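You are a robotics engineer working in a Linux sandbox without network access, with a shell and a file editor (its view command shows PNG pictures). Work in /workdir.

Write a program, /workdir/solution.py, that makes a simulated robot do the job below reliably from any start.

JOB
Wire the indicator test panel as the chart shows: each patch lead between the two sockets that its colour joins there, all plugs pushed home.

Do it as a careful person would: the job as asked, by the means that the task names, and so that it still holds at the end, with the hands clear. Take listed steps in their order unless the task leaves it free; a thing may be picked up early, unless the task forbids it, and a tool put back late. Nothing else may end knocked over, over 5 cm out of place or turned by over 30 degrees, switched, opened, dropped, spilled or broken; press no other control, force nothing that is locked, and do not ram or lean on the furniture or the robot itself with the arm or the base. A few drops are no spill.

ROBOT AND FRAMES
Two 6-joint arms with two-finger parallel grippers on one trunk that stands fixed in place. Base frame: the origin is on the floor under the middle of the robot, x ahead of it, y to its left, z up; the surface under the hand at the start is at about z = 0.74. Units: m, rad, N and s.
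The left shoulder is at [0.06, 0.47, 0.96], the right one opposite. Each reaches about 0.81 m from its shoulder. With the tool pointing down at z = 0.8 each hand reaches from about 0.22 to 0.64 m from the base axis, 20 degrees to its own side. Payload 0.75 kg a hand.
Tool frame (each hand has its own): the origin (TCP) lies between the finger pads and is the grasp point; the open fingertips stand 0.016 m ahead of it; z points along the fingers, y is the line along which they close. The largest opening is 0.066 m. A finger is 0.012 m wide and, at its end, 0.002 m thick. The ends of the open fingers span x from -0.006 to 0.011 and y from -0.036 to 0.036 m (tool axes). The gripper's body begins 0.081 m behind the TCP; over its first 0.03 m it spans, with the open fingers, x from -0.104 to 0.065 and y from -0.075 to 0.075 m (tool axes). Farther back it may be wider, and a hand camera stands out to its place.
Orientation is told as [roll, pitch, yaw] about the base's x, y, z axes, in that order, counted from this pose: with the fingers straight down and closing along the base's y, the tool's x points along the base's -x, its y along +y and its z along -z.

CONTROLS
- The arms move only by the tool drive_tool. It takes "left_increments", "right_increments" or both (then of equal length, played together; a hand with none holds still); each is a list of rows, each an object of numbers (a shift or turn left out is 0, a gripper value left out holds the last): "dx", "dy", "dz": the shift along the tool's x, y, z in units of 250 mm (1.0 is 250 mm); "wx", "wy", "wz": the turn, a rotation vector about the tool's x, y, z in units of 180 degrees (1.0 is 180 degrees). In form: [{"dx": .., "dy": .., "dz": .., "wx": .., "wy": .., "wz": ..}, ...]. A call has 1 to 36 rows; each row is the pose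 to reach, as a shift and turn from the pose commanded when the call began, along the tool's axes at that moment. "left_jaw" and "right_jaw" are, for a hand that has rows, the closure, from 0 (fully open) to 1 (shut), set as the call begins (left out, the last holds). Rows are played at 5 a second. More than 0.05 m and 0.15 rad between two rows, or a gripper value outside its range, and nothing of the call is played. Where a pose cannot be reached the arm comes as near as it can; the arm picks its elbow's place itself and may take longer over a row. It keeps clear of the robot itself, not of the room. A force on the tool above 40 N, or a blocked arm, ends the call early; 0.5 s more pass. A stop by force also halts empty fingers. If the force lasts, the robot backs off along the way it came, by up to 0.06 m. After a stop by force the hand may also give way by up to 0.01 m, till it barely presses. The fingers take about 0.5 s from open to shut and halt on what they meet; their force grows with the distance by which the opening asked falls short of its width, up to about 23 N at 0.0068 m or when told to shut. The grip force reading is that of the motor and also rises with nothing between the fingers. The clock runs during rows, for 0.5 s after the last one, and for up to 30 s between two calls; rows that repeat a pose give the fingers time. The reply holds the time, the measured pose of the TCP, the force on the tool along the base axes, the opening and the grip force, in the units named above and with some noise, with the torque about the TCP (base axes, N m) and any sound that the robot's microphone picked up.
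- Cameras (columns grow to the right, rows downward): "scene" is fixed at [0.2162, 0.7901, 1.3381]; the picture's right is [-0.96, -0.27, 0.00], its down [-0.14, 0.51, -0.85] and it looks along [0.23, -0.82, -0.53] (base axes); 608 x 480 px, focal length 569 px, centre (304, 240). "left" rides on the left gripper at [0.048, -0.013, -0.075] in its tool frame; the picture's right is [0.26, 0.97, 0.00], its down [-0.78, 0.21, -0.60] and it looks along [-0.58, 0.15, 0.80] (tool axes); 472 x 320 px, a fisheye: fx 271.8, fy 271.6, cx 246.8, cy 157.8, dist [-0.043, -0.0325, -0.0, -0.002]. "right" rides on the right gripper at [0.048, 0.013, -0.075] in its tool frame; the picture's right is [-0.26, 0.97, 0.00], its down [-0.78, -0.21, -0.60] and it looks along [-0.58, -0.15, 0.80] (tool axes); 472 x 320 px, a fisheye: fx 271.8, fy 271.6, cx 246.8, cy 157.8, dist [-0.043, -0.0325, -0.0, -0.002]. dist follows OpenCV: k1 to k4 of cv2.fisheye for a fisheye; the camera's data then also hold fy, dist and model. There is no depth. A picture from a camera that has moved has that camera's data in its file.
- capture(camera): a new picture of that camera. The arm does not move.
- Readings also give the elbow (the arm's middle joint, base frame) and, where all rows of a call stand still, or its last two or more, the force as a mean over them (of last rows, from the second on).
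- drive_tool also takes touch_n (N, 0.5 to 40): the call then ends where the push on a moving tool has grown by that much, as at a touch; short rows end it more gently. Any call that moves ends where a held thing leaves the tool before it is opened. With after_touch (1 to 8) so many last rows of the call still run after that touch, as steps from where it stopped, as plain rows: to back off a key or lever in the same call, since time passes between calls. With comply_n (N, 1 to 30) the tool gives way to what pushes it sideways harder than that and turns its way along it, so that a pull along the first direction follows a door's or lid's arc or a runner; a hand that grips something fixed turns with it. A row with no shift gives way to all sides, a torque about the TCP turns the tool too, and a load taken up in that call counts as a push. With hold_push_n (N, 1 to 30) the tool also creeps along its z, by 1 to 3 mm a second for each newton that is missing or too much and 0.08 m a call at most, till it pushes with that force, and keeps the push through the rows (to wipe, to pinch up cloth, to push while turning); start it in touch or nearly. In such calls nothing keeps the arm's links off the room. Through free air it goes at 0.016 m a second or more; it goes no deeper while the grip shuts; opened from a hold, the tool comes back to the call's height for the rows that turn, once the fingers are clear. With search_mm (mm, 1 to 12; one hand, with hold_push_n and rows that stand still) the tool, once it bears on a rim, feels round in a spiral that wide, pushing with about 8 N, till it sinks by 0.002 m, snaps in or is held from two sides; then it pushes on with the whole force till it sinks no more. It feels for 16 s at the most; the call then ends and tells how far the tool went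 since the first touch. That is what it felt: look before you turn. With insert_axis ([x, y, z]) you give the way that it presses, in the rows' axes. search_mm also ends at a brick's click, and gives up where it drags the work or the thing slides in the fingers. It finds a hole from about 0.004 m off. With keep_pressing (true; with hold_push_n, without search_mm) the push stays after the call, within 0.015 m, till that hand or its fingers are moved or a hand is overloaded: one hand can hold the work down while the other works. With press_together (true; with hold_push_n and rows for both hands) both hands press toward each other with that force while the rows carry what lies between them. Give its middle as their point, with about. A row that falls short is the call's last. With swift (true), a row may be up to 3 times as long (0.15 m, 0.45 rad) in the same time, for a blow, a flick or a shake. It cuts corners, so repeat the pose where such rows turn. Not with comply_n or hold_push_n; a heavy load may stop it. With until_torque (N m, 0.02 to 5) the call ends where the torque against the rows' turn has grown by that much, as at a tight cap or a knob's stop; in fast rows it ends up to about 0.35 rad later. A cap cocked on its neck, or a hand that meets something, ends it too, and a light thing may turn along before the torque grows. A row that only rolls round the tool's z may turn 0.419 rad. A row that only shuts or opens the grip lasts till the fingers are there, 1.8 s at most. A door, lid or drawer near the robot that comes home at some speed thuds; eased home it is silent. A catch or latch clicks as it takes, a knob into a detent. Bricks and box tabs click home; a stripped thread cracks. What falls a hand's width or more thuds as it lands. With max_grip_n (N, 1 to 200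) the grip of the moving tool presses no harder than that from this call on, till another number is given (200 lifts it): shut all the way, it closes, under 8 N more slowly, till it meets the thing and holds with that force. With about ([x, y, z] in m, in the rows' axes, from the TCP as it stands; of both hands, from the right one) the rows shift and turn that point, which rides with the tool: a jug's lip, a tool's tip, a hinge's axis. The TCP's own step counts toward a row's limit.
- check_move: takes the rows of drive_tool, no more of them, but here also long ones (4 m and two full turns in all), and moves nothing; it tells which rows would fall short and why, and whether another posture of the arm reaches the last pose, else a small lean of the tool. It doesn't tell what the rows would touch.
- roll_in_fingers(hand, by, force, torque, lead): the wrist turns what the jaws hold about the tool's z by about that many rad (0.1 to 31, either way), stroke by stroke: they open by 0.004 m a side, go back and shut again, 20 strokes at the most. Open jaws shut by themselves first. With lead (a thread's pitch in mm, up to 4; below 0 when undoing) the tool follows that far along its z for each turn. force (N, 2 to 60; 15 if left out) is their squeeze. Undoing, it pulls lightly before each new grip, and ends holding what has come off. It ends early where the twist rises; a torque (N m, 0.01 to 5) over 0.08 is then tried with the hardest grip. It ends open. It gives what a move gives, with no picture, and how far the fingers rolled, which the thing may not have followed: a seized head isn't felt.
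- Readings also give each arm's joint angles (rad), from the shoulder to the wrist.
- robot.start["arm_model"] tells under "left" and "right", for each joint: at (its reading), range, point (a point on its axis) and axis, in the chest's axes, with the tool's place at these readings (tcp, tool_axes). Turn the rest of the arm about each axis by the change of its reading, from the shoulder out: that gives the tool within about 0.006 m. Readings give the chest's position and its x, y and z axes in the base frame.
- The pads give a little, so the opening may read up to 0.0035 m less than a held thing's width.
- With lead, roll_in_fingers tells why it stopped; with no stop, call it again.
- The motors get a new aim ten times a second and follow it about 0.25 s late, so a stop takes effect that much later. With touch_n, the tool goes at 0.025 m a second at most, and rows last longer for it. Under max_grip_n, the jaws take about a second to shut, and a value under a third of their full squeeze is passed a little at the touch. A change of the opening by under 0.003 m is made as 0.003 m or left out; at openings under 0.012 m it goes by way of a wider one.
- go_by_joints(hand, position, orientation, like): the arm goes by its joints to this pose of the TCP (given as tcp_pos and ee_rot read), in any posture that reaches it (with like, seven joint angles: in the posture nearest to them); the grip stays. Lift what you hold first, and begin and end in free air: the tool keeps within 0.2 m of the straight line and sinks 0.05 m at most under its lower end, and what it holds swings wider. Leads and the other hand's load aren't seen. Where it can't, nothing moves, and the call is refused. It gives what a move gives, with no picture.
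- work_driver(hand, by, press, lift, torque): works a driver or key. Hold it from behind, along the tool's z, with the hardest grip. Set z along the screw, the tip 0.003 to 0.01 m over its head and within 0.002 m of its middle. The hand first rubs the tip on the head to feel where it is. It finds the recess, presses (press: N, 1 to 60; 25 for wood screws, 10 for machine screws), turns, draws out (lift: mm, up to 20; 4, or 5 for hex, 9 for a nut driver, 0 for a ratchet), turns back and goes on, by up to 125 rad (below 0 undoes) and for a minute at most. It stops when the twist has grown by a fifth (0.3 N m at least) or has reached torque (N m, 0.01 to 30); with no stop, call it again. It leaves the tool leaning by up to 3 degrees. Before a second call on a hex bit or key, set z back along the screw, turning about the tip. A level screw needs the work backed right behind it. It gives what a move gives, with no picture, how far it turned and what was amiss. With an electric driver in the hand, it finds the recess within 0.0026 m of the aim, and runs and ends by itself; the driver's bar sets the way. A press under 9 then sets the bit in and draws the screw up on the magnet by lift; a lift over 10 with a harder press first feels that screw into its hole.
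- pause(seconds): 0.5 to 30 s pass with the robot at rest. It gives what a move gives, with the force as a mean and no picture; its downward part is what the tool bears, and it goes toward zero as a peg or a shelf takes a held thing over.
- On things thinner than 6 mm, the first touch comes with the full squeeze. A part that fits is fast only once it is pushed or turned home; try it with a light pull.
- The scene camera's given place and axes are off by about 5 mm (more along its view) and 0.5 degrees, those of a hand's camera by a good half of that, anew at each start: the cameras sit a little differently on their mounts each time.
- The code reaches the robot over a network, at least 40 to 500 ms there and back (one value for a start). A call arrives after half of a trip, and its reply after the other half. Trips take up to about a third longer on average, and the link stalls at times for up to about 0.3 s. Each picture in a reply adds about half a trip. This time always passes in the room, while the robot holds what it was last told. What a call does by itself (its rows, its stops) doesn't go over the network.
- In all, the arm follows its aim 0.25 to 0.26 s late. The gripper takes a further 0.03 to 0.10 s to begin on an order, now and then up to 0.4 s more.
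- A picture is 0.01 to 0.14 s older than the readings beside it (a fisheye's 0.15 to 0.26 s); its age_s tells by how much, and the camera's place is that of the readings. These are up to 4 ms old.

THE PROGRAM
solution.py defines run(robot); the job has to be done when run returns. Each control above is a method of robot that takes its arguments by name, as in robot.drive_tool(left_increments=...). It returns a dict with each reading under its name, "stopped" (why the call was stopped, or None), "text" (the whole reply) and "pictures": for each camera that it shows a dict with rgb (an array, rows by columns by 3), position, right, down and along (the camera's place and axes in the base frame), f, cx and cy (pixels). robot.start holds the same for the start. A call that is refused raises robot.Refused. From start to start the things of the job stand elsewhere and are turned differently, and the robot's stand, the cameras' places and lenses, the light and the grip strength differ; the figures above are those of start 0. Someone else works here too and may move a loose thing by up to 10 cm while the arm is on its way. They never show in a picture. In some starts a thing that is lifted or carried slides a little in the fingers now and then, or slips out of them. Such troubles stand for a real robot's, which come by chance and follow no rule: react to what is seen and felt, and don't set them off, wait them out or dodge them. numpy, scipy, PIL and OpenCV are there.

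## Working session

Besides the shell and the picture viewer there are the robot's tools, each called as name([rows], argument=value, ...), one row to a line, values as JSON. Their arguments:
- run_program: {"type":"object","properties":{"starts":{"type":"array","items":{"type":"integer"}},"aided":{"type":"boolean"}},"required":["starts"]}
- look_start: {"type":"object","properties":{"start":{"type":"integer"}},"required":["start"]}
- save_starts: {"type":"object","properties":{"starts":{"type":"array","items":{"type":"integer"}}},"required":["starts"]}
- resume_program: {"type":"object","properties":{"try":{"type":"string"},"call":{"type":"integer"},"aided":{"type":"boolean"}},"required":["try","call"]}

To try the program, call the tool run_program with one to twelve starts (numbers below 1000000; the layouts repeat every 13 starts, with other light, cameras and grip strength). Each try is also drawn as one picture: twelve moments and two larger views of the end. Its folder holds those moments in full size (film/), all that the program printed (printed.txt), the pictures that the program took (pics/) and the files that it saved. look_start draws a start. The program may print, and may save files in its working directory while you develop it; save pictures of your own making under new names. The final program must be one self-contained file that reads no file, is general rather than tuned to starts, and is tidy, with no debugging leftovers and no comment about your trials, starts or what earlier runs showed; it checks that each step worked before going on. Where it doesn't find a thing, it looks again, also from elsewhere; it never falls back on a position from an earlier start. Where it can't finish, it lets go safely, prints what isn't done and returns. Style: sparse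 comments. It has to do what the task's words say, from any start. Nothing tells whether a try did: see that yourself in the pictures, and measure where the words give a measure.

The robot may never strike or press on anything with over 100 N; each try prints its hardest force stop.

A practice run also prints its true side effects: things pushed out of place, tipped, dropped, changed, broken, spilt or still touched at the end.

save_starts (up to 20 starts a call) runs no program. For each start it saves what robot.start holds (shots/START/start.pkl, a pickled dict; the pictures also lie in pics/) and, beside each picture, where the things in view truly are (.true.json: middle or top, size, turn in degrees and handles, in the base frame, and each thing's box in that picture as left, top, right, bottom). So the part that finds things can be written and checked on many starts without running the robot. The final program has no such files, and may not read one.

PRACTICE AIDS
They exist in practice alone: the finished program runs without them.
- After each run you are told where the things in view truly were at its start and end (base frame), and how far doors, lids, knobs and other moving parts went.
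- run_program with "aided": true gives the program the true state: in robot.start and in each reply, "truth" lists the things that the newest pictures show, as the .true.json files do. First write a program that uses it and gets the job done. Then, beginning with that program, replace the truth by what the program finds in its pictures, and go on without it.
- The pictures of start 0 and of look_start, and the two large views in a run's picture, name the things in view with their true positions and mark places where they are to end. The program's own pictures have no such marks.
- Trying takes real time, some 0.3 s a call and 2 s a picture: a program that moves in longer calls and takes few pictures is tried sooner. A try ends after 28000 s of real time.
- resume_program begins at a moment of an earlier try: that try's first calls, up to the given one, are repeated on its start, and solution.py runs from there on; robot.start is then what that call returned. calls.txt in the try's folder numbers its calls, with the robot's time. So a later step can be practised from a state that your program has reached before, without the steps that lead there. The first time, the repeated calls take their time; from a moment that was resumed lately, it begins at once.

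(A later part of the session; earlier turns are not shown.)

```bash
cd /workdir; cat src/40_arm.py
```

```text
# ---------------------------------------------------------------- the arms

class Mishap(Exception):
    """A step didn't go as planned."""


HAND_CORNERS = np.array([[x, side * y, z] for side in (1, -1) for x, y, z in (
    (-0.002, 0.013, 0.016), (0.008, 0.013, 0.017), (-0.01, 0.02, -0.007), (-0.02, 0.03, -0.033), (-0.029, 0.04, -0.058),
    (0.027, 0.04, -0.057), (-0.104, 0.03, -0.081), (-0.08, 0.03, -0.081), (-0.055, 0.03, -0.081), (-0.03, 0.075, -0.081),
    (0.03, 0.075, -0.081), (0.07, 0.03, -0.07))])


def touches_panel(place, axes):
    """Whether the hand comes too close to the panel or to the fittings on its top."""
    x, y, z = (place + HAND_CORNERS @ axes.T).T
    return bool(np.any((np.abs(y) < PANEL_HALF + 0.02) & (((x > -0.001) & (z < 0.088)) | ((x > 0.02) & (z < 0.118)))))


def between(start, end, longest, widest):
    """Evenly spaced poses that lead from one pose to another."""
    shift, rotation = end[0] - start[0], turn_between(start[1], end[1])
    count = int(np.ceil(max(np.linalg.norm(shift) / longest, np.linalg.norm(rotation) / widest, 1)))
    return [(start[0] + share * shift, turn(share * rotation) @ start[1]) for share in np.arange(1, count + 1) / count]


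class Linkage:
    """An arm's kinematics in the base frame, as its motors read them."""

    def __init__(self, model, chest):
        self.joints = joints = [i for i, axis in enumerate(model["axis"]) if np.any(axis)]
        self.home = np.array(model["at"])[joints]
        self.limits = np.array(model["range"])[joints]
        self.points = np.array(model["point"])[joints] + chest
        self.axes = unit(np.array(model["axis"])[joints])
        self.tcp = np.array(model["tcp"]) + chest
        u, _, vt = np.linalg.svd(np.array(model["tool_axes"]).T)
        self.tool = u @ vt
        upper, fore = self.points[[2, 4]] - self.points[[1, 2]]
        self.straight_elbow = self.home[2] - np.arccos(unit(upper) @ unit(fore))
        self.arm_length = np.linalg.norm(upper) + np.linalg.norm(fore)
        self.hand_length = np.linalg.norm(self.tcp - self.points[4])

    def forward(self, angles):
        """The tool's place, its axes and the Jacobian."""
        rotation, shift, axes, points = np.eye(3), np.zeros(3), [], []
        for step, axis, point in zip(turn(self.axes * (angles - self.home)[:, None]), self.axes, self.points):
            axes.append(rotation @ axis)
            points.append(rotation @ point + shift)
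            shift = shift + rotation @ (point - step @ point)
            rotation = rotation @ step
        place = rotation @ self.tcp + shift
        return place, rotation @ self.tool, np.vstack([np.cross(axes, place - np.array(points)).T, np.array(axes).T])

    def solve(self, place, axes, angles):
        """Joint angles for a pose, near the given ones, and what is left of the way."""
        for _ in range(40):
            at, rotation, jacobian = self.forward(angles)
            miss = np.r_[place - at, turn_between(rotation, axes)]
            if np.abs(miss).max() < 1e-6:
                break
            step = np.linalg.solve(jacobian.T @ jacobian + 1e-5 * np.eye(6), jacobian.T @ miss)
            angles = angles + step / max(1.0, np.abs(step).max() / 0.4)
        return angles, np.abs(miss).max()


class Friction:
    """How far each joint stays behind its command: a band whose middle and half width are learnt."""

    HALVES = np.array([0.0015, 0.018, 0.004, 0.0015, 0.002, 0.001])
    NOISE = np.array([0.001, 0.0012, 0.0018, 0.003, 0.003, 0.004])

    def __init__(self):
        self.band = np.column_stack([[0.0, 0.018, 0.003, 0.0, 0.0, 0.0], self.HALVES])
        self.cov = np.array([variances(0.006, 0.2 * half) for half in self.HALVES])

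    def lag(self, directions):
        return self.band[:, 0] - directions * self.band[:, 1]

    def loosen(self, amount):
        self.cov[:, 0, 0] += amount ** 2
        self.cov[:, 1, 1] += (35 * amount * self.HALVES) ** 2
        self.cov[1, 0, 1] = self.cov[1, 1, 0] = self.cov[1, 0, 1] + 0.5 * amount ** 2

    def learn(self, directions, lags):
        for joint in np.flatnonzero(directions):
            row = np.array([1.0, -directions[joint]])
            gain = self.cov[joint] @ row / (row @ self.cov[joint] @ row + self.NOISE[joint] ** 2)
            self.band[joint] += gain * (lags[joint] - row @ self.band[joint])
            self.cov[joint] -= np.outer(gain, row @ self.cov[joint])
        self.band[:, 1] = np.clip(self.band[:, 1], 0.4 * self.HALVES, 1.6 * self.HALVES)


class Hand:
    """One arm with its gripper and camera. Poses given and returned are true ones, in the panel's frame."""

    OPENING = 0.066
    STIFFNESS = np.array([280.0, 120.0, 400.0, 70.0, 110.0, 20.0])
    REST = np.array([0.002, 0.002, 0.002, 0.008, 0.008, 0.008])

    def __init__(self, robot, name):
        self.robot, self.name = robot, name
        self.side = 1 if name == "left" else -1
        self.linkage = Linkage(robot.start["arm_model"][name], np.array(robot.start["chest position"]))
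        self.angles = self.linkage.home
        self.read(robot.start)
        place, axes = self.linkage.forward(self.angles)[:2]
        self.command = (place, axes)
        view = View(robot.start["pictures"][name])
        self.given_mount = (axes.T @ (view.position - place), axes.T @ view.axes)
        self.mount = self.given_mount
        self.friction, self.directions = Friction(), np.ones(6)
        self.origin, self.to_panel = np.zeros(3), np.eye(3)
        # Errors of the readings: shift of the base (3), joint offsets (6), sag under gravity (6), the rest (6).
        self.errors = np.zeros(21)
        self.errors_cov = variances([0.015] * 3, [0.03, 0.02, 0.03, 0.06, 0.06, 0.06], [1e-4, 0.05, 0.05, 0.1, 0.15, 0.02],
                                    self.REST)
        self.seen_at = self.pose()

    def read(self, reply):
        self.width = reply[self.name + "_width"]
        self.force = np.array(reply[self.name + "_wrist_force"])
        axes = Rotation.from_euler("xyz", reply[self.name + "_ee_rot"]).as_matrix() @ FINGERS_DOWN
        guess = np.array(reply[self.name + "_joint angles"])[self.linkage.joints]
        self.angles = self.linkage.solve(np.array(reply[self.name + "_tcp_pos"]), axes, guess)[0]

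    def _levers(self, angles):
        _, axes, jacobian = self.linkage.forward(angles)
        return -(jacobian[:3].T + np.cross(jacobian[3:].T, -0.12 * axes[:, 2]))[:, 2]

    def _bend(self, angles):
        return self.errors[3:9] + self.errors[9:15] * self._levers(angles)

    def pose(self, angles=None):
        angles = self.angles if angles is None else angles
        place, axes, _ = self.linkage.forward(angles + self._bend(angles))
        return (self.to_panel @ (place - self.origin) + self.errors[:3] + self.errors[15:18],
                turn(self.errors[18:]) @ self.to_panel @ axes)

    def angles_for(self, place, axes, near):
        """The readings at which the tool truly has this pose, and what is left of the way."""
        place = self.to_panel.T @ (place - self.errors[:3] - self.errors[15:18]) + self.origin
        bent, miss = self.linkage.solve(place, self.to_panel.T @ turn(-self.errors[18:]) @ axes, near + self._bend(near))
        return bent - self._bend(bent - self._bend(bent)), miss

    def posture(self, place, axes):
        """The readings for a pose, with the elbow up and the wrist bent downward; None if there are none."""
        offset = self.origin + place - self.linkage.points[1]
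        if np.linalg.norm(offset - self.linkage.hand_length * axes[:, 2]) > self.linkage.arm_length + 0.04:
            return None
        swing = -np.arctan2(offset[1], offset[0])
        spin = wrap(swing + np.arctan2(-axes[0, 1], axes[1, 1]))
        angles, miss = self.angles_for(place, axes, np.array([swing, -0.6, 1.7, 0.0, 0.9, spin]))
        angles[5] = wrap(angles[5])
        return angles if miss < 1e-4 else None

    def strain(self, place, axes):
        """How hard a pose is for the arm: 0 if easy, infinite if out of reach or too close to the panel."""
        angles = None if touches_panel(place, axes) else self.posture(place, axes)
        if angles is None:
            return np.inf
        room = np.minimum(angles - self.linkage.limits[:, 0], self.linkage.limits[:, 1] - angles).min()
        margins = np.array([room - 0.1, angles[2] - self.linkage.straight_elbow - 0.3, angles[4] - 0.2])
        return np.inf if margins.min() < 0 else float((np.clip(1 - margins / [0.2, 0.4, 0.3], 0, 1) ** 2).sum())

    def snap(self):
        """A picture placed in the tool frame."""
        view = View(self.robot.capture(camera=self.name)["pictures"][self.name])
        axes = view.axes @ self.given_mount[1].T
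        self.angles = self.linkage.solve(view.position - axes @ self.given_mount[0], axes, self.angles)[0]
        return view.placed(*self.mount)

    def in_room(self, view):
        place, axes = self.pose()
        return view.placed(place + axes @ self.mount[0], axes @ self.mount[1])

    def locate(self, view):
        """Learns the arm's errors from the panel's face in the view; tells whether it was found."""
        place, axes = self.pose()
        way = np.linalg.norm(place - self.seen_at[0]) + 0.2 * np.linalg.norm(turn_between(self.seen_at[1], axes))
        kept = np.r_[np.ones(15), np.full(6, np.exp(-0.04 - way / 0.25))]
        self.errors = self.errors * kept
        self.errors_cov = self.errors_cov * np.outer(kept, kept) + np.diag(np.r_[np.zeros(15), self.REST ** 2] * (1 - kept ** 2))
        jacobian = np.kron(np.eye(2), self.to_panel) @ self.linkage.forward(self.angles + self._bend(self.angles))[2]
        effect = np.hstack([np.eye(6)[:, :3], jacobian, jacobian * self._levers(self.angles), np.eye(6)])
        self.cov = effect @ self.errors_cov @ effect.T
        spread = np.sqrt(np.diag(self.cov))
        span = np.clip(3 * (spread[:3] + 0.25 * spread[3:].max()), 0.012, 0.06)
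        fit = locate_by_face(self.in_room(view), self.pose()[0], self.cov, np.r_[span, min(0.16, 3 * spread[5])])
        found = fit is not None and fit.surprise < 7
        if found:
            gain = self.errors_cov @ effect.T @ np.linalg.inv(self.cov)
            self.errors = self.errors + gain @ fit.x[:6]
            self.errors_cov = self.errors_cov - gain @ (self.cov - fit.cov[:6, :6]) @ gain.T
            self.cov = fit.cov[:6, :6]
        self.seen_at, self.face_fit = self.pose(), fit
        return found

    def look(self):
        """A picture placed in the panel's frame, with the fingers masked."""
        view = self.snap()
        view.clear[finger_mask(view, self.width)] = 0
        before = self.pose()  #DBG
        self.located = self.locate(view)
        note_view(self, self.in_room(view), before)  #DBG
        return self.in_room(view)

    def drive(self, commands, width=None):
        """Plays commanded poses of the base frame; raises Mishap where the robot stops."""
        poses = [self.command]
        for pose in commands:
            poses += between(poses[-1], pose, 0.045, 0.14)
        for start in range(1, len(poses), 36):
            (place, axes), batch = self.command, poses[start:start + 36]
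            order = {self.name + "_increments": [
                dict(zip(("dx", "dy", "dz", "wx", "wy", "wz"),
                         np.r_[axes.T @ (p - place) / 0.25, axes.T @ turn_between(axes, a) / np.pi].tolist()))
                for p, a in batch]}
            if width is not None:
                order[self.name + "_jaw"] = float(np.clip(1 - width / self.OPENING, 0, 1))
            reply = self.robot.drive_tool(**order)
            self.read(reply)
            self.command = batch[-1]
            if reply["stopped"]:
                self.command = self.linkage.forward(self.angles - self.friction.lag(0))[:2]
                self.friction.loosen(0.01)
                raise Mishap(f"the {self.name} arm stopped: {reply['stopped']}")

    def grip(self, width):
        self.drive([self.command] * 3, width)

    def jump(self, place, axes):
        """Goes through free air by the joints, after which the command is known exactly."""
        angles = self.posture(place, axes) - self.friction.lag(0)
        goal = self.linkage.forward(angles)[:2]
        like = np.zeros(7)
        like[self.linkage.joints] = angles
        orientation = Rotation.from_matrix(goal[1] @ FINGERS_DOWN).as_euler("xyz")
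        self.read(self.robot.go_by_joints(hand=self.name, position=goal[0].tolist(), orientation=orientation.tolist(),
                                          like=like.tolist()))
        self.command = goal

    def _path(self, poses, step):
        """Joint angles along straight lines; on the way the wrist turns as the joints would have it."""
        place, path = self.pose()[0], [self.angles]
        for goal, axes in poses:
            first, last = path[-1], self.posture(goal, axes)
            if last is None:
                raise Mishap(f"a place is out of the {self.name} arm's reach")
            count = int(np.ceil(max(np.linalg.norm(goal - place) / step, np.abs(last - first).max() / 0.12, 1)))
            for share in np.arange(1, count) / count:
                angles = first + share * (last - first)
                path.append(self.angles_for(place + share * (goal - place), self.pose(angles)[1], angles)[0])
            path.append(last)
            place = goal
        return path

    def move(self, *poses, step=0.03, rest=2, width=None, push=None):
        """Goes through the poses, leading each joint by its friction and by the push that the hand is to give."""
        path = self._path(poses, step)
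        load = 0.0
        if push is not None:
            load = self.linkage.forward(path[-1])[2][:3].T @ self.to_panel.T @ push / self.STIFFNESS
        stuck_at, commands = path[0], []
        for before, angles in zip(path, path[1:]):
            reverses = (stuck_at - angles) * self.directions > 1.5 * Friction.NOISE
            reverses &= push is None
            self.directions = np.where(reverses, -self.directions, self.directions)
            stuck_at = np.where((angles - stuck_at) * self.directions > 0, angles, stuck_at)
            lead = load - self.friction.lag(self.directions)
            commands += [self.linkage.forward(q + lead)[:2] for q in ((before, angles) if reverses[1] else (angles,))]
        self.drive(commands + commands[-1:] * rest, width)
        plog('  go', self.name[0], poses[-1][0] * 1000, 'err', (self.pose()[0] - poses[-1][0]) * 1000, np.degrees(turn_between(poses[-1][1], self.pose()[1])), 'F', self.force, 'w', self.width)  #DBG
        if push is None and rest:
            self.friction.loosen(0.001 + 0.01 * np.abs(path[-1] - path[0]).max())
            lags = self.angles - self.linkage.solve(*self.command, self.angles)[0]
            went = (path[-1] - path[0]) * self.directions > 0
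            self.friction.learn(self.directions * (went | (len(poses) > 1) | (len(path) > 4)), lags)
```

```bash
cd /workdir; cat src/50_work.py
```

```text
# ---------------------------------------------------------------- taking and placing one plug

PAD = np.array([0.003, 0.0, 0.011])
STRADDLE, WIDE = 0.022, 0.036
CARRY_Z = 0.062
LYING_SPREADS = (0.004, 0.004, 0.0005, 0.06, 0.01)


class Grip:
    """How the fingers stand to a plug's body; back is counted from its front."""

    def __init__(self, tilt, lean=0.0, back=0.013, backward=False):
        self.tilt, self.lean, self.back, self.backward = tilt, lean, back, backward

    def pose(self, plug, height=0.0):
        """The tool's pose at a lying plug, with the lower fingertip this high over the table."""
        axes = tool_axes(self.tilt, plug.yaw + np.pi * self.backward, self.lean)
        place = plug.at(-self.back) - axes @ PAD
        up = unit(Z - axes[2, 1] * axes[:, 1])
        lowest = min((place + axes @ tip)[2] for tip in both_fingers(TIP_NEAR, STRADDLE))
        return place + up * (height - lowest) / up[2], axes


def refit(view, plug):
    """The lying plug's place as this view shows it."""
    fit = fit_plug(view, plug, LYING_SPREADS)
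    if fit.share < 0.6:
        fits = [f for f in TableView(view).plugs(plug.colour) if f.plug.near(plug, 0.025) and f.plug.axis @ plug.axis > 0.8]
        fit = max(fits + [fit], key=lambda f: f.inliers.sum())
    plog('  lying', fit.plug.at(-0.012) * 1000, np.degrees(fit.plug.yaw), round(fit.share, 2), int(fit.inliers.sum()), tstr(fit.plug))  #DBG
    if fit.inliers.sum() < 14 or fit.share < 0.45:
        raise Mishap(f"the {plug.colour} plug isn't where it was seen")
    return fit.plug


class Held:
    """A plug between the fingers, kept in the tool frame."""

    def __init__(self, hand, plug, grip):
        self.hand, self.grip = hand, grip
        plug = plug.seen_from(*hand.pose())
        self.expected = self.plug = Plug(plug.colour, plug.front * [1, 0, 1], plug.axis * [1, 0, 1])

    def now(self):
        return self.plug.carried(*self.hand.pose())

    def feel(self):
        if self.hand.width < 0.0098:
            raise Mishap(f"the {self.plug.colour} plug has slipped from the fingers")

    def look(self):
        """Measures the plug in the fingers anew, and tells where it is."""
        self.feel()
        view = self.hand.look()
        guess, pivot = self.expected.carried(*self.hand.pose()), -self.grip.back
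        fit = fit_plug(view, guess, (0.001, 0.0007, 0.001, 0.02, 0.06), pivot)
        if fit.share < 0.7 or fit.surprise > 5:
            fits = [fit_plug(view, guess, (0.004, 0.0007, 0.002, 0.03, 0.2), pivot, start=[ahead, 0, 0, 0, pitch, 0])
                    for ahead in (-0.006, 0, 0.006) for pitch in (-0.25, 0, 0.25)]
            best = max(fits, key=lambda f: f.inliers.sum())
            plog('  slid?', round(fit.share, 2), fit.surprise, round(best.share, 2), best.x[:3] * 1000, np.degrees(best.x[3:5]))  #DBG
            if best.inliers.sum() >= fit.inliers.sum():
                fit, self.expected = best, best.plug.seen_from(*self.hand.pose())
        p = fit.plug; plog('  held tip', p.at(PIN) * 1000, 'mid', p.at(-0.012) * 1000, 'yp', np.degrees([p.yaw, np.arcsin(p.axis[2])]), 'x', fit.x[:3] * 1000, round(fit.share, 2), int(fit.inliers.sum()), round(fit.surprise, 1), tstr(p))  #DBG
        if fit.share < 0.45:
            raise Mishap(f"the {self.plug.colour} plug doesn't sit well in the fingers")
        self.plug = fit.plug.seen_from(*self.hand.pose())
        return fit.plug

    def pose(self, front, axes):
        return front - axes @ self.plug.front, axes


def pick_up(hand, plug, grip):
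    hand.move(grip.pose(plug, 0.1), grip.pose(plug, 0.055), width=WIDE)
    for height in (0.028, 0.016):
        plug = refit(hand.look(), plug)
        hand.move(grip.pose(plug, height), step=0.01)
    plug = refit(hand.look(), plug)
    hand.move(grip.pose(plug, 0.0), step=0.006, width=STRADDLE)
    hand.move(grip.pose(plug, -0.001), push=-2.0 * Z)
    plug = refit(hand.look(), plug)
    held = Held(hand, plug, grip)
    plog('  before grip', plug.seen_from(*hand.pose()).at(-grip.back) * 1000)  #DBG
    hand.grip(0.0)
    plog('  grip', hand.width)  #DBG
    if not 0.0102 < hand.width < 0.0124:
        hand.grip(STRADDLE)
        raise Mishap(f"the fingers didn't close on the {plug.colour} plug alone")
    hand.move(grip.pose(plug, 0.04), step=0.01)
    held.look()
    return held


def put_down(held, spot, grip):
    hand = held.hand
    hand.move(grip.pose(spot, CARRY_Z), step=0.02, rest=1)
    hand.move(grip.pose(spot, 0.02), step=0.015)
    held.look()
    hand.move(grip.pose(spot, 0.0), step=0.006)
    hand.grip(STRADDLE)
    hand.move(grip.pose(spot, 0.06), step=0.015, rest=0)


# ---------------------------------------------------------------- plugging in

def bring_to_socket(held, socket, axes, offset):
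    """Brings the pin's tip in front of the hole, always moving toward it; gives the tool's axes."""
    hand, hole = held.hand, socket_place(socket) + offset
    for gap in (0.03, 0.017, 0.009, 0.004, 0.002):
        if gap > 0.01:
            axes = turn(np.cross(axes @ held.plug.axis, X)) @ axes
            if not np.isfinite(hand.strain(*held.pose(hole - 0.002 * X, axes))):
                raise Mishap(f"the {held.plug.colour} plug has turned too far in the fingers")
        hand.move(held.pose(hole - (PIN + gap) * X, axes), step=0.01 if gap > 0.02 else 0.005)
        held.look()
    return axes


def feed_in(held, socket, axes, offset):
    """Pushes the pin in as far as a moderate force takes it; gives the depth."""
    hand, hole = held.hand, socket_place(socket) + offset
    force, trim, depth = 0.0, np.zeros(3), held.now().at(PIN)[0]
    for _ in range(20):
        hand.move(held.pose(hole + trim + (depth + 0.0025 - PIN) * X, axes), push=force * X)
        held.feel()
        tip = held.now().at(PIN)
        force += 2.5 * (tip[0] - depth < 0.001)
        depth = tip[0]
        trim = np.clip(trim + 0.5 * (hole - tip) * [0, 1, 1], -0.0015, 0.0015)
        plog('  feed', force, 'depth', depth * 1000, 'off', (tip - hole)[1:] * 1000, tstr(held.now()))  #DBG
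        if depth > 0.012 or force > (13 if depth > 0.003 else 8):
            break
    hand.move(hand.pose(), push=0 * X)
    return held.look().at(PIN)[0]


def plug_in(held, socket, lean):
    hand, axes = held.hand, tool_axes(held.grip.tilt, 0.0, lean)
    lane = np.array([-0.085, SOCKET_Y[socket], CARRY_Z])
    hand.move(held.pose(lane, axes), step=0.02, rest=1)
    held.look()
    for rise in (0.0, 0.0, -0.002, 0.002):
        axes = bring_to_socket(held, socket, axes, rise * Z)
        if np.linalg.norm((held.now().at(PIN) - socket_place(socket) - rise * Z)[1:]) < 0.002:
            if feed_in(held, socket, axes, rise * Z) > 0.005:
                hand.grip(STRADDLE)
                return
    raise Mishap(f"the {held.plug.colour} plug didn't go into {SOCKET_NAMES[socket]}")


def see_in_socket(view, colour, socket):
    """The fit of a plug of this colour that sits in the socket, or None."""
    guess = Plug(colour, socket_place(socket) - 0.003 * X, X)
    fit = max((fit_plug(view, guess, (0.005, 0.0004, 0.0004, 0.015, 0.015), 0.0, (5, 3, 2, 1.5), [ahead, 0, 0, 0, 0, 0])
               for ahead in (0.003, -0.001, -0.006)), key=lambda f: f.inliers.sum())
    p = fit.plug; plog('  socket', socket, 'gap', -p.front[0] * 1000, (p.front - socket_place(socket))[1:] * 1000, np.degrees([p.yaw, np.arcsin(p.axis[2])]), round(fit.share, 2), int(fit.inliers.sum()), tstr(p))  #DBG
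    return fit if fit.share > 0.5 and fit.inliers.sum() >= 14 else None


SEAT_TILT, SEAT_WIDTH = np.radians(20), 0.0065
SHOULDER_TOUCH = np.array([-0.003, 0.0, 0.0115])


def seat_pose(socket, lean, gap):
    """The pose in which the fingers' front edges touch the rear of a plug's body that is this far from home."""
    axes = tool_axes(SEAT_TILT, 0.0, lean)
    return socket_place(socket) - (BODY + gap) * X - axes @ SHOULDER_TOUCH, axes


def press_home(hand, socket, lean, gap):
    """Straddles the plug's neck, from beside or above its body, and pushes on the body's rear."""
    hand.move(seat_pose(socket, lean, gap + 0.012), step=0.01, width=STRADDLE)
    for behind in (0.007, 0.004):
        hand.look()
        hand.move(seat_pose(socket, lean, gap + behind), step=0.005)
    hand.look()
    hand.grip(SEAT_WIDTH)
    home, axes = seat_pose(socket, lean, 0.0)
    force, trim, left = 0.0, np.zeros(3), (home - hand.pose()[0])[0]
    for _ in range(25):
        hand.move((home + trim - (left - 0.0025) * X, axes), push=force * X)
        miss = home - hand.pose()[0]
        force += 3.0 * (left - miss[0] < 0.001)
        left = miss[0]
        trim = np.clip(trim + 0.5 * miss * [0, 1, 1], -0.0015, 0.0015)
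        plog('  press', force, 'miss', miss * 1000, 'Fread', np.linalg.norm(hand.force), tstr(Plug('', socket_place(socket), X)))  #DBG
        if force > 30 or np.linalg.norm(hand.force) > 35 or left < -0.005:
            break
        hand.look()  #DBG
    hand.move(hand.pose(), push=0 * X)
    hand.grip(STRADDLE)
```

```bash
cd /workdir; cat src/60_plan.py src/70_job.py; cat dev/hook.py dev/x1.py
```

```text
# ---------------------------------------------------------------- the order of the moves

CORD = 0.40
TILTS = {np.radians(degrees): cost for degrees, cost in ((10, 0.5), (15, 0.1), (20, 0.0), (25, 0.2), (30, 0.6))}
TABLE_LEANS = {np.radians(degrees): cost for degrees, cost in ((0, 0.0), (8, 0.4), (16, 1.2), (25, 3.0))}
SOCKET_LEANS = {np.radians(degrees): cost for degrees, cost in ((0, 0.0), (10, 0.1), (20, 0.3), (30, 0.7))}
MOVE_COST, COVER_COST = 2.0, 5.0


def easiest_lean(hand, leans, poses):
    """The cost and the lean with which the hand best reaches the poses that the function gives for a lean."""
    best = (np.inf, 0.0)
    for lean, cost in leans.items():
        if cost < best[0]:
            best = min(best, (cost + max(hand.strain(*pose) for pose in poses(-hand.side * lean)), -hand.side * lean))
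    return best


def cord_course(one, other):
    """A guess of how the cord between two plugs lies."""
    t = np.linspace(0, 1, 50)[:, None]
    start, end = one.at(-BODY - RELIEF), other.at(-BODY - RELIEF)
    for reach in np.arange(0.02, 0.3, 0.01):
        course = ((1 - t) ** 2 * ((1 + 2 * t) * start - 3 * t * reach * one.axis)
                  + t ** 2 * ((3 - 2 * t) * end - 3 * (1 - t) * reach * other.axis))
        if np.linalg.norm(np.diff(course, axis=0), axis=1).sum() > CORD:
            break
    return course[:, :2]


class Place:
    """Where a plug is or could be put: on the table or in a socket."""

    def __init__(self, plug, socket=None, back=0.013, clutter=None, doubt=0.0):
        self.plug, self.socket, self.back, self.clutter, self.doubt = plug, socket, back, clutter or {}, doubt
        self.known_grips = {}

    def grips(self, hand, backward):
        """For each tilt, the cost of the best grip here and that grip."""
        if (hand, backward) not in self.known_grips:
            grips = self.known_grips[hand, backward] = {}
            for tilt, tilt_cost in TILTS.items():
                cost, lean = easiest_lean(hand, TABLE_LEANS if self.socket is None else SOCKET_LEANS,
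                                          lambda lean: self.poses(Grip(tilt, lean, self.back, backward)))
                if np.isfinite(cost):
                    grips[tilt] = (cost + tilt_cost / 2, Grip(tilt, lean, self.back, backward))
        return self.known_grips[hand, backward]

    def poses(self, grip):
        if self.socket is None:
            return [grip.pose(self.plug), grip.pose(self.plug, 0.06)]
        axes = tool_axes(grip.tilt, 0.0, grip.lean)
        return [(self.plug.at(-grip.back - gap) - axes @ PAD, axes) for gap in (0.002, 0.05)]


class Planner:
    """Seeks an order of moves in which no plug has to be taken from under a cord."""

    def __init__(self, hands, sockets, spots):
        self.hands, self.sockets, self.spots = hands, sockets, spots
        self.transfer = functools.lru_cache(None)(self._transfer)
        self.cover = functools.lru_cache(None)(self._cover)
        self.course = functools.lru_cache(None)(lambda one, other: cord_course(one.plug, other.plug))
        self.remainder = functools.lru_cache(None)(self._remainder)

    def _transfer(self, start, goal):
        """The cost, the hand and the grips at both ends for the best way to carry a plug."""
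        ways = [(np.inf, None, None, None)]
        turned = goal.socket is None and abs(start.plug.yaw) > 1.2
        for hand, backward in itertools.product(self.hands, (False, True)[:1 + turned]):
            for tilt, (cost, grip) in start.grips(hand, backward).items():
                if tilt in goal.grips(hand, backward):
                    end_cost, end_grip = goal.grips(hand, backward)[tilt]
                    ways.append((MOVE_COST + cost + end_cost + goal.doubt + backward, hand, grip, end_grip))
        return min(ways, key=lambda way: way[0])

    def _cover(self, place, one, other):
        gaps = np.linalg.norm(self.course(one, other) - place.plug.at(-place.back)[:2], axis=1)
        if place in (one, other):
            gaps = gaps[12:] if place is one else gaps[:-12]
        return COVER_COST * np.exp(-(gaps.min() / 0.028) ** 2)

    def _remainder(self, place, colour, other):
        """A low guess of what it costs to get a plug from here into its socket."""
        if place.socket is not None:
            return 0.0
        goals = [s for s in self.sockets if s.plug.colour == colour and s is not other]
        return min([self.transfer(place, goal)[0] for goal in goals] + [2.5 * MOVE_COST])

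    def hindrance(self, leads, moved, colour, place):
        """The cost of the cords at a lying plug: as seen, or as guessed for the leads that have been moved."""
        return sum(self.cover(place, *leads[c]) if c in moved and len(leads[c]) == 2 else COVER_COST * place.clutter.get(c, 0.0)
                   for c in leads if c in moved or c != colour or place not in self.spots)

    def moves(self, leads, moved):
        for colour, ends in leads.items():
            for index, start in enumerate(ends):
                if start.socket is not None:
                    continue
                others = ends[:index] + ends[index + 1:]
                goals = [s for s in self.sockets if s.plug.colour == colour and s not in others]
                if start not in self.spots:
                    lying = [p for pair in leads.values() for p in pair if p.socket is None]
                    goals += [s for s in self.spots if not any(s.plug.near(p.plug, 0.04) for p in lying)]
                taking = self.hindrance(leads, moved, colour, start) + start.doubt
                for goal in goals:
                    cost = taking + self.transfer(start, goal)[0] + sum(self.drag(start, goal, other) for other in others)
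                    if np.isfinite(cost):
                        yield cost, colour, start, goal, {**leads, colour: ends[:index] + (goal,) + ends[index + 1:]}

    @staticmethod
    def drag(start, goal, other):
        """The cost of twisting the cord, or of pulling at its other end."""
        span = np.linalg.norm(goal.plug.at(-BODY - RELIEF) - other.plug.at(-BODY - RELIEF))
        twists = (start.plug.middle[1] > other.plug.middle[1]) != (goal.plug.middle[1] > other.plug.middle[1])
        if other.socket is not None:
            return np.inf if span > 0.86 * CORD else 1.5 * twists
        return 1.5 * twists + 30 * max(0.0, span - 0.5 * CORD)

    def outlook(self, leads, moved):
        return sum(self.remainder(place, colour, ends[index - 1]) + 0.7 * self.hindrance(leads, moved, colour, place)
                   for colour, ends in leads.items() for index, place in enumerate(ends) if place.socket is None)

    def first_move(self, leads):
        """The start and the goal of the first move of the best order found, or None."""
        beam, best = [(0.0, leads, frozenset(), ())], (np.inf, ())
        for _ in range(14):
            options = {}
            for so_far, state, moved, steps in beam:
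                for cost, colour, start, goal, after in self.moves(state, moved):
                    key = tuple(after.values())
                    if key not in options or so_far + cost < options[key][0]:
                        options[key] = (so_far + cost, after, moved | {colour}, steps + ((colour, start, goal),))
            rated = sorted(((option[0] + self.outlook(*option[1:3]), option) for option in options.values()), key=lambda r: r[0])
            for rating, (_, state, _, steps) in rated[:40]:
                left = sum(place.socket is None for ends in state.values() for place in ends)
                best = min(best, (rating + 100 * left, steps), key=lambda b: b[0])
            beam = [option for rating, option in rated[:40] if rating < best[0]]
        plog('PLAN', best[0], ['%s %s>%s' % (c[0], (s.plug.middle[:2] * 100).round().astype(int), g.socket if g.socket is not None else (g.plug.middle[:2] * 100).round().astype(int)) for c, s, g in best[1]])  #DBG
        return best[1][0][1:] if best[1] else None


# ---------------------------------------------------------------- the job

TABLE_Z = 0.74
SURVEY_YS = (0.27, 0.16, 0.05, -0.06, -0.17, -0.28)
GRIP_BACKS = {0.009: 0.12, 0.013: 0.0, 0.017: 0.04, 0.021: 0.15}


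class Job:
    def __init__(self, robot):
        self.robot = robot
        self.hands = [Hand(robot, name) for name in ("left", "right")]
        self.origin = np.array([0.55, 0.0, TABLE_Z])
        self.sockets, self.filled, self.failures = [], set(), []

    def set_origin(self, origin):
        self.origin = origin
        for hand in self.hands:
            hand.origin = origin
            hand.seen_at = hand.pose()

    def park(self, hand):
        hand.jump(np.array([0.27, 0.34 * hand.side, 0.9]) - self.origin, tool_axes(0.0))

    def hand_at(self, y):
        return self.hands[0 if y + self.origin[1] > 0 else 1]

    def look_from(self, hand, x, y, z, tilt):
        hand.move((np.array([x, y, z]), tool_axes(np.radians(tilt))), step=0.04, rest=2, width=hand.OPENING)
        return hand.look()

    def find_panel(self):
        self.set_origin(self.origin)
        for hand in self.hands:
            self.park(hand)
        view = View(self.robot.capture(camera="scene")["pictures"]["scene"])
        view = view.placed(view.position - self.origin, view.axes)
        fit = locate_by_face(view, np.zeros(3), variances(0.1, 0.2, 0.01, 0.005, 0.005, 0.1), (0.09, 0.2, 0.02, 0))
        self.set_origin(self.origin - fit.x[:3] * [1, 1, 0])
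        plog('origin', self.origin * 1000, int(fit.inliers.sum()), fit.share)  #DBG
        return view.placed(view.position + fit.x[:3], view.axes)

    def calibrate(self, hand):
        views = []
        for y, tilt in ((0.3, 10), (0.18, -12)):
            hand.move((np.array([-0.22, y * hand.side - self.origin[1], 0.2]), tool_axes(np.radians(tilt))), step=0.04, rest=1)
            views.append(hand.snap())
        position, share = fit_mount(views[0], np.max([view.rgb.mean(axis=2) for view in views], axis=0), hand.width)
        plog('mount', (position - hand.mount[0]) * 1000, share)  #DBG
        hand.mount = (position, hand.mount[1])
        y = 0.15 * hand.side - self.origin[1]
        self.look_from(hand, -0.22, y, 0.17, 15)
        self.look_from(hand, -0.14, y, 0.1, 15)
        self.park(hand)

    def survey(self):
        tables = []
        for hand in self.hands:
            for y in sorted((y for y in SURVEY_YS if self.hand_at(y) is hand), key=abs, reverse=True):
                tables.append(TableView(self.look_from(hand, -0.19, y, 0.17, -8)))
            self.park(hand)
        return tables

    def lying_plugs(self, tables, colour, count):
        """The places of the most clearly seen plugs of a colour."""
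        fits = [(fit, table) for table in tables for fit in table.plugs(colour) if fit.inliers.sum() >= 26 and fit.share > 0.55]
        fits.sort(key=lambda f: 60 * np.linalg.norm(f[0].plug.middle - f[1].view.position) - f[0].inliers.sum())
        places = []
        for fit, table in fits:
            if len(places) < count and not any(fit.plug.near(place.plug, 0.016) for place in places):
                def drawback(back):
                    tried = sum(p.near(fit.plug, 0.02) and p.colour == colour and b == back for p, b in self.failures)
                    return GRIP_BACKS[back] + 0.3 * tried + sum(table.clutter(fit.plug, back).values())

                back = min(GRIP_BACKS, key=drawback)
                failed = sum(p.near(fit.plug, 0.02) and p.colour == colour for p, _ in self.failures)
                places.append(Place(fit.plug, None, back, table.clutter(fit.plug, back), failed + 2.0 * (fit.inliers.sum() < 38)))
                plog('seen', colour, fit.plug.at(-0.012)[:2] * 1000, round(np.degrees(fit.plug.yaw)), int(fit.inliers.sum()), back, {c[0]: round(v, 2) for c, v in places[-1].clutter.items() if v > 0.03}, tstr(fit.plug))  #DBG
        return places

    def free_spots(self, tables):
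        """Clear places to lay a plug: some that both hands reach, and some for one hand."""
        taken = cv2.blur(cv2.dilate(np.clip(2 * merged_clutter(tables) - 0.7, 0, 1), np.ones((29, 13))), (15, 15))
        grid = plane_grid(LYING_Z * Z, -Y, -X, np.arange(-0.27, 0.271, 0.005), np.arange(0.07, 0.221, 0.015)).reshape(-1, 3)
        costs = COVER_COST * cv2.remap(taken, table_cells(grid)[None], None, cv2.INTER_LINEAR)[0] + 8 * np.abs(grid[:, 0] + 0.12)
        x, y, _ = (grid + self.origin).T
        spots = []
        for wanted, count in ((np.abs(y) < 0.42 - x - 0.3 * np.abs(y), 3), (y > 0.08, 2), (y < -0.08, 2)):
            chosen = []
            for index in np.flatnonzero(wanted)[np.argsort(costs[wanted])]:
                plug = Plug(None, grid[index] + BODY / 2 * X, X)
                if len(chosen) < count and not any(plug.near(spot.plug, 0.045) for spot in chosen):
                    chosen.append(Place(plug, doubt=costs[index]))
            spots += chosen
        plog('spots', [(s.plug.middle[:2] * 1000, round(float(s.doubt), 1)) for s in spots])  #DBG
        return spots

    def next_move(self):
        tables = self.survey()
        leads = {}
        for colour in COLOURS:
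            plugged = [s for s in self.sockets if s.plug.colour == colour and s.socket in self.filled]
            leads[colour] = tuple(plugged + self.lying_plugs(tables, colour, 2 - len(plugged)))
        planner = Planner(self.hands, self.sockets, self.free_spots(tables))
        move = planner.first_move(leads)
        note_plan(tables, leads, planner, move)  #DBG
        return move and move + planner.transfer(*move)[1:]

    def withdraw(self, hand):
        """Takes the opened fingers up and away from the panel."""
        place, axes = hand.pose()
        up = unit(Z - axes[2, 1] * axes[:, 1])
        clear = place + 0.03 * up - 0.006 * X * (place[0] > -0.04)
        hand.move((clear, axes), (np.array([min(clear[0], -0.07), clear[1], max(clear[2], 0.12)]), axes), step=0.02, rest=0)

    def seat(self, hand, socket):
        colour = self.sockets[socket].plug.colour
        lean = easiest_lean(hand, SOCKET_LEANS, lambda lean: [seat_pose(socket, lean, gap) for gap in (0.0, 0.025)])[1]
        fit = see_in_socket(hand.look(), colour, socket)
        if fit is not None:
            self.filled.add(socket)
            press_home(hand, socket, lean, max(0.0, -fit.plug.front[0]))
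            see_in_socket(hand.look(), colour, socket)

    def carry_out(self, start, goal, hand, grip, end_grip):
        plog('MOVE', hand.name, start.plug.colour, start.plug.middle[:2] * 1000, '>', goal.socket, goal.plug.middle[:2] * 1000, 'tilt/lean', np.degrees([grip.tilt, grip.lean, end_grip.lean]), grip.back, grip.backward)  #DBG
        try:
            held = pick_up(hand, start.plug, grip)
            if goal.socket is None:
                put_down(held, goal.plug, Grip(grip.tilt, end_grip.lean, grip.back, grip.backward))
            else:
                plug_in(held, goal.socket, end_grip.lean)
                self.seat(hand, goal.socket)
        except Mishap as mishap:
            print(f"Trying again: {mishap}.")
            plog('MISHAP', mishap)  #DBG
            self.failures.append((start.plug, grip.back))
            hand.grip(STRADDLE)
        self.withdraw(hand)
        if goal.socket in self.filled:  #DBG
            see_in_socket(self.look_from(hand, -0.08, SOCKET_Y[goal.socket], 0.11, 0), goal.plug.colour, goal.socket) if np.isfinite(hand.strain(np.array([-0.08, SOCKET_Y[goal.socket], 0.11]), tool_axes(0))) else 0  #DBG
        self.park(hand)

    def run(self):
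        scene = self.find_panel()
        for hand in self.hands:
            self.calibrate(hand)
        self.sockets = [Place(Plug(colour, socket_place(n), X), n) for n, colour in enumerate(read_chart(scene))]
        for _ in range(MAXMOVES):
            move = len(self.filled) < len(self.sockets) and self.next_move()
            if not move:
                break
            self.carry_out(*move)
        self.survey()  #DBG


def run(robot):
    Job(robot).run()


# ======== development hook
import pickle, traceback, time
np.set_printoptions(precision=1, suppress=True, linewidth=200)
def _same(a, b):
    if isinstance(a, dict): return isinstance(b, dict) and a.keys() == b.keys() and all(_same(a[k], b[k]) for k in a)
    if isinstance(a, (list, tuple)): return isinstance(b, (list, tuple)) and len(a) == len(b) and all(_same(x, y) for x, y in zip(a, b))
    return a == b or (isinstance(a, float) and abs(a - b) < 1e-5)
class Diverged(BaseException): pass
class Rec:
    def __init__(s, robot):
        s.r = robot; s.Refused = robot.Refused; s.old = []
        if RESUME: s.old = pickle.load(open(RESUME[0], 'rb'))[:RESUME[1] + 1]
        s.start = s.old[0][2] if s.old else robot.start
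        s.log = [('start', {}, s.start)]; s.truth = s.start.get('truth')
    def __getattr__(s, name):
        def f(**kw):
            k = len(s.log)
            if k < len(s.old):
                if s.old[k][0] != name or not _same(s.old[k][1], kw): plog('DIVERGED', name, s.old[k][0]); print('DIVERGED at', k); raise Diverged()
                r = s.old[k][2]
            else:
                try: r = getattr(s.r, name)(**kw)
                except s.Refused as e: plog('REFUSED', name, str(e)[:300]); raise
            s.log.append((name, kw, r))
            if r.get('truth') is not None: s.truth = r['truth']
            if r.get('stopped'): plog('STOPPED', r['stopped'])
            extra = [l for l in r.get('text', '').split('\n') if l and not l.startswith(('stops so far', 'time', 'left', 'right', 'chest', 'taken', 'stopped'))]
            if extra: plog('TEXT', extra)
            return r
        return f
REC = None
def plog(*a):
    with open('dbg.txt', 'a') as f: print('[%d]' % (len(REC.log) - 1), *[round(float(x), 4) if isinstance(x, (float, np.floating)) else x for x in a], file=f)
VIEWS = []; ORG = [np.zeros(3)]
def note_view(h, v, before):
    P, A = h.pose(); f = h.face_fit; ORG[0] = h.origin
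    d = (P - before[0]) * 1000
    if not h.located or np.abs(d).max() > 2.5: plog('  look', h.name[0], h.located, 'corr', d, np.degrees(turn_between(before[1], A)), 'sd', np.sqrt(np.diag(h.cov))[:3] * 1000, f and (int(f.inliers.sum()), round(float(f.share), 2), round(float(f.surprise), 1)))
    VIEWS.append((len(REC.log) - 1, h.name, v, P, A, h.width, REC.truth))
def tstr(p):
    ts = [t for t in REC.truth or [] if t['name'].endswith(p.colour + ' banana plug')]
    if not ts: return ''
    t = min(ts, key=lambda t: np.linalg.norm(np.array(t['centre']) - ORG[0] - p.at(-0.012)))
    return 'TRUE %s %d %d' % ((np.array(t['centre']) - ORG[0]) * 1000, t['yaw'] - 90, t['tilt'])
MAXMOVES = 16; MAPS = []
def top_picture(tables):
    nearest = np.argmin([np.where(t.seen, t.range, np.inf) for t in tables], axis=0)
    ims = np.array([t.view.rectify(TABLE)[0] * t.seen[..., None] for t in tables])
    return np.ascontiguousarray(np.take_along_axis(ims, nearest[None, ..., None], axis=0)[0]).astype(np.uint8)
def note_plan(tables, leads, planner, move):
    im = top_picture(tables); px = lambda p: tuple(int(round(float(a))) for a in table_cells(np.r_[p[:2], 0]))
    for ends in leads.values():
        for e in ends:
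            if e.socket is None: cv2.circle(im, px(e.plug.at(PIN)), 2, (0, 0, 255), -1)
        if len(ends) == 2 and any(e.socket is not None for e in ends):
            for p in cord_course(ends[0].plug, ends[1].plug)[::2]: cv2.circle(im, px(p), 0, (0, 0, 255), -1)
    for s in planner.spots: cv2.circle(im, px(s.plug.middle), 2, (255, 255, 255), 1)
    if move: cv2.arrowedLine(im, px(move[0].plug.middle), px(move[1].plug.middle), (255, 0, 255), 1, tipLength=0.05)
    cv2.putText(im, str(len(REC.log) - 1), (70, 260), 0, 0.5, (255, 0, 255))
    MAPS.append(im[:, 65:-65]); ims = MAPS + [0 * MAPS[0]] * (-len(MAPS) % 3)
    cv2.imwrite('maps.png', np.vstack([np.hstack(ims[i:i + 3]) for i in range(0, len(ims), 3)])[..., ::-1])
_run = run
def run(robot):
    global REC
    REC = Rec(robot)
    try:
        _run(REC)
    except Diverged:
        pass
    except Exception:
        plog(traceback.format_exc()); print('CRASH', traceback.format_exc()[-600:])
    finally:
        pickle.dump(REC.log, open('log.pkl', 'wb'))
        pickle.dump([(i, n, {k: x for k, x in v.__dict__.items() if k not in ('rgb', 'clear')}, P, A, w, t) for i, n, v, P, A, w, t in VIEWS], open('views.pkl', 'wb'))
def loaded(hand, place, axes, forces):
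    angles = hand.posture(place, axes); J = hand.linkage.forward(angles)[2][:3]
    return [hand.linkage.forward(angles + J.T @ f / STIFF - hand.friction.lag(hand.directions))[:2] for f in forces]
STIFF = np.array([230.0, 130.0, 350.0, 65.0, 90.0, 20.0])
def experiment(hand):
    socket = 7; home, axes = seat_pose(socket, 0.0, 0.0)
    for F in (8, 11, 14, 17, 20, 23):
        left = (home - hand.pose()[0])[0]
        t = np.arange(20); amp = 4.0 * np.minimum(1, np.minimum(t + 1, 19 - t) / 3)
        forces = np.column_stack([np.full(20, F), amp * np.sin(t * 2 * np.pi / 6.5), 1.3 * amp * np.sin(t * 2 * np.pi / 10)])
        hand.drive(loaded(hand, home - (left - 0.002) * X, axes, forces))
        plog('wiggle', F, (home - hand.pose()[0]) * 1000, hand.force, hand.width, tstr(Plug('', socket_place(socket), X)))
        if 'snap' in REC.log[-1][2]['text']: break
    hand.move(hand.pose(), push=0 * X); hand.grip(STRADDLE); see_in_socket(hand.look(), 'green', socket)
```

View /workdir/start0/pics/000_scene.png

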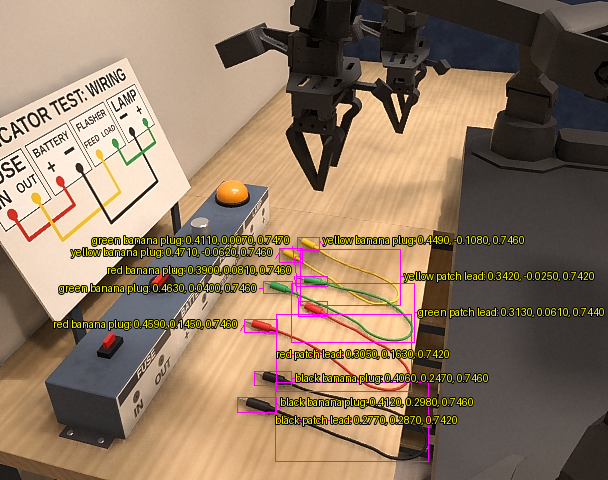

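View /workdir/runs/011_start17/maps.png

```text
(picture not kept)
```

```bash
cd /workdir; cat dev/lib.py dev/s9.py dev/cu.py; ls runs/010_start13 runs/011_start17; grep -E "PLAN|MOVE|MISHAP" runs/011_start17/dbg.txt | cut -c1-260 | head -40
```

```text
import pickle, sys, glob, time
exec(''.join(open(f).read() for f in sorted(glob.glob('/workdir/src/*.py'))))
sys.path.insert(0,'/workdir/dev')
from mont import mont, overlay
np.set_printoptions(precision=1, suppress=True, linewidth=200)
LOG={}
plog=lambda *a: None
tstr=lambda p: ""
def load_views(path):
    out=[]
    for i,n,d,P,A,w,t in pickle.load(open(path,'rb')):
        v=View.__new__(View)
        if 'rgb' not in d:
            if LOG.get('path')!=path: LOG.update(path=path,log=pickle.load(open(path.replace('views.pkl','log.pkl'),'rb')))
            v=View(LOG['log'][i][2]['pictures'][n]); v.__dict__.update(d)
            if n!='scene': v.clear[finger_mask(v.placed(A.T@(v.position-P),A.T@v.axes),w)]=0
        v.__dict__.update(d); out.append((i,n,v,P,A,w,t))
    return out
def crop(v, centre, half=60, scale=4, gain=1.0, im=None):
    u=np.round(v.project(centre)).astype(int); s=1 if im is None else im.shape[1]//v.rgb.shape[1]
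    src=v.rgb if im is None else im
    pad=cv2.copyMakeBorder(src,400*s,400*s,400*s,400*s,cv2.BORDER_CONSTANT)
    c=pad[(u[1]-half+400)*s:(u[1]+half+400)*s,(u[0]-half+400)*s:(u[0]+half+400)*s]
    c=cv2.resize(c,(2*half*scale,)*2,interpolation=cv2.INTER_CUBIC)
    return np.clip(c[::-1,::-1]*float(gain),0,255).astype(np.uint8)
exec(open('/workdir/dev/lib.py').read())
import itertools
plog=lambda *a: print(*a) if a[0] in ('PLAN',) else None
for s in range(13,25):
    vs=load_views(f'runs/010_start{s}/views.pkl'); log=pickle.load(open(f'runs/010_start{s}/log.pkl','rb'))
    class R: start=log[0][2]
    j=Job(R); j.set_origin(vs[0][3]); t0=time.time()
    j.sockets=[Place(Plug(c,socket_place(n),X),n) for n,c in enumerate(read_chart(vs[0][2]))]
    tables=[TableView(vs[k][2]) for k in (2,3,4,8,9,10)]
    leads={c:tuple(j.lying_plugs(tables,c,2)) for c in COLOURS}; t1=time.time()
    pl=Planner(j.hands,j.sockets,j.free_spots(tables)); m=pl.first_move(leads); print(s,[len(v) for v in leads.values()],round(t1-t0,1),round(time.time()-t1,1))
exec(open('/workdir/dev/lib.py').read())
run=sys.argv[1]; want=[int(a) for a in sys.argv[2:]]
vs={v[0]:v for v in load_views(f'runs/{run}/views.pkl')}
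ims=[]
for i in want:
    j=min(vs,key=lambda k:abs(k-i)); v=vs[j][2]; im=v.rgb.copy()
    edge=cv2.morphologyEx(v.clear,cv2.MORPH_GRADIENT,np.ones((2,2)))>0; im[edge]=im[edge]//2+np.array([0,0,127],np.uint8)
    im=np.ascontiguousarray(im[::-1,::-1]); cv2.putText(im,str(j),(5,15),0,0.5,(255,0,255)); ims.append(im)
c=3 if len(ims)>4 or len(ims)==3 else 2
while len(ims)%c: ims.append(0*ims[0])
cv2.imwrite('view/m.png',np.vstack([np.hstack(ims[i:i+c]) for i in range(0,len(ims),c)])[...,::-1])
runs/010_start13:
calls.txt
dbg.txt
film
film.png
log.pkl
pics
printed.txt
solution.py
views.pkl

runs/011_start17:
calls.txt
dbg.txt
film
film.png
log.pkl
maps.png
pics
printed.txt
solution.py
views.pkl
[35] PLAN 38.4102 ['r [-11  11]>2', 'g [-12  -6]>7', 'g [-11  -1]>[-17  -8]', 'b [-13  19]>[-11   2]', 'y [-11 -14]>4', 'y [-12 -19]>1', 'g [-17  -8]>5', 'b [-10  23]>[-17  -8]', 'r [-13   6]>0', 'b [-11   2]>3', 'b [-17  -8]>6']
[35] MOVE left red [-106.   108.1] > 2 [-14.5 106.5] tilt/lean [15. -0. -0.] 0.013 False
[136] PLAN 34.5109 ['b [-13  19]>[-11   8]', 'g [-12  -6]>7', 'y [-11 -14]>4', 'g [-11  -1]>5', 'y [-12 -19]>1', 'b [-10  23]>[-17  -8]', 'r [-11   4]>0', 'b [-11   8]>3', 'b [-17  -8]>6']
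[136] MOVE left black [-131.7  186.4] > None [-115.   80.] tilt/lean [15. -0. -0.] 0.013 False
[170] PLAN 33.9005 ['g [-12  -6]>7', 'g [-11  -1]>[-17  -8]', 'y [-11 -14]>4', 'y [-12 -19]>1', 'g [-17  -8]>5', 'b [-10  23]>[-17  -8]', 'r [-11   4]>0', 'b [-11   8]>3', 'b [-17  -8]>6']
[170] MOVE right green [-118.4  -63.4] > 7 [ -14.5 -251.5] tilt/lean [20. 16.  0.] 0.013 False
[259] PLAN 28.1446 ['y [-11 -14]>4', 'g [-10  -1]>5', 'y [-12 -19]>1', 'b [-10  23]>[-20  -6]', 'r [-11   4]>0', 'b [-11   8]>3', 'b [-20  -6]>6']
[259] MOVE left yellow [-106.7 -136.5] > 4 [-14.5 -38.5] tilt/lean [25. -0. -0.] 0.013 False
[342] MISHAP the left arm stopped: stopped in row 3 (left hand): the force on the tool passed its limit at 40 N (the readings are from after the stop); the commanded pose is now the measured one
[361] PLAN 22.6138 ['b [-10  23]>[-20  -6]', 'g [-8  2]>5', 'r [-11   4]>0', 'b [-11   8]>3', 'y [-12 -19]>1', 'b [-20  -6]>6']
[361] MOVE left black [-102.5  232.4] > None [-205.  -60.] tilt/lean [15. -0. -0.] 0.013 False
[395] PLAN 20.3843 ['g [-8  2]>5', 'r [-11   4]>0', 'b [-13   8]>3', 'y [-12 -19]>1', 'b [-20  -7]>6']
[395] MOVE left green [-77.9  16. ] > 5 [ -14.5 -106.5] tilt/lean [ 20.  -0. -20.] 0.013 False
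[480] MISHAP the green plug didn't go into FLASHER LOAD
[497] PLAN 19.2763 ['r [-11   4]>0', 'b [-13   8]>3', 'y [-12 -19]>1', 'b [-20  -6]>6', 'g [ -3 -11]>5']
[497] MOVE left red [-106.1   39.6] > 0 [-14.5 251.5] tilt/lean [15. -0. -0.] 0.013 False
[582] PLAN 15.7106 ['b [-9 16]>3', 'y [-12 -19]>1', 'g [ -3 -11]>5', 'b [-20  -6]>6']
[582] MOVE left black [-86.9 158.3] > 3 [-14.5  38.5] tilt/lean [15. -0. -0.] 0.013 False
[667] PLAN 13.6666 ['b [-21  -4]>[-14 -11]', 'y [-12 -19]>1', 'b [-14 -11]>6', 'g [ -3 -11]>5']
[667] MOVE left black [-206.9  -36.8] > None [-145. -105.] tilt/lean [20. -0. -0.] 0.013 False
[701] PLAN 13.659 ['b [-13  -6]>[-14 -11]', 'y [-12 -19]>1', 'b [-14 -11]>6', 'g [ -3 -11]>5']
[701] MOVE left black [-127.7  -58.6] > None [-145. -105.] tilt/lean [20. -0. -0.] 0.013 False
[735] PLAN 13.3732 ['b [-15  -5]>[-14 -11]', 'y [-12 -19]>1', 'b [-14 -11]>6', 'g [ -3 -11]>5']
[735] MOVE left black [-145.1  -52.1] > None [-145. -105.] tilt/lean [20. -0. -0.] 0.013 False
[769] PLAN 13.6936 ['b [-13  -5]>[-14 -11]', 'y [-12 -19]>1', 'b [-14 -11]>6', 'g [ -3 -11]>5']
[769] MOVE left black [-127.   -53.1] > None [-145. -105.] tilt/lean [20. -0. -0.] 0.013 False
[803] PLAN 13.1788 ['b [-13  -5]>[-14 -11]', 'y [-12 -19]>1', 'b [-14 -11]>6', 'g [ -3 -11]>5']
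[803] MOVE left black [-130.5  -49.2] > None [-145. -105.] tilt/lean [20. -0. -0.] 0.013 False
[837] PLAN 13.6671 ['b [-13  -5]>[-14 -11]', 'y [-12 -19]>1', 'b [-14 -11]>6', 'g [ -3 -11]>5']
[837] MOVE left black [-128.3  -49.9] > None [-145. -105.] tilt/lean [20. -0. -0.] 0.013 False
[871] PLAN 13.673 ['b [-14  -5]>[-14 -11]', 'y [-12 -19]>1', 'b [-14 -11]>6', 'g [ -3 -11]>5']
[871] MOVE left black [-144.3  -49.5] > None [-145. -105.] tilt/lean [20. -0. -0.] 0.013 False
[905] PLAN 13.6867 ['b [-13  -5]>[-14 -11]', 'y [-12 -19]>1', 'b [-14 -11]>6', 'g [ -3 -11]>5']
[905] MOVE left black [-127.   -45.5] > None [-145. -105.] tilt/lean [20. -0. -0.] 0.013 False
```

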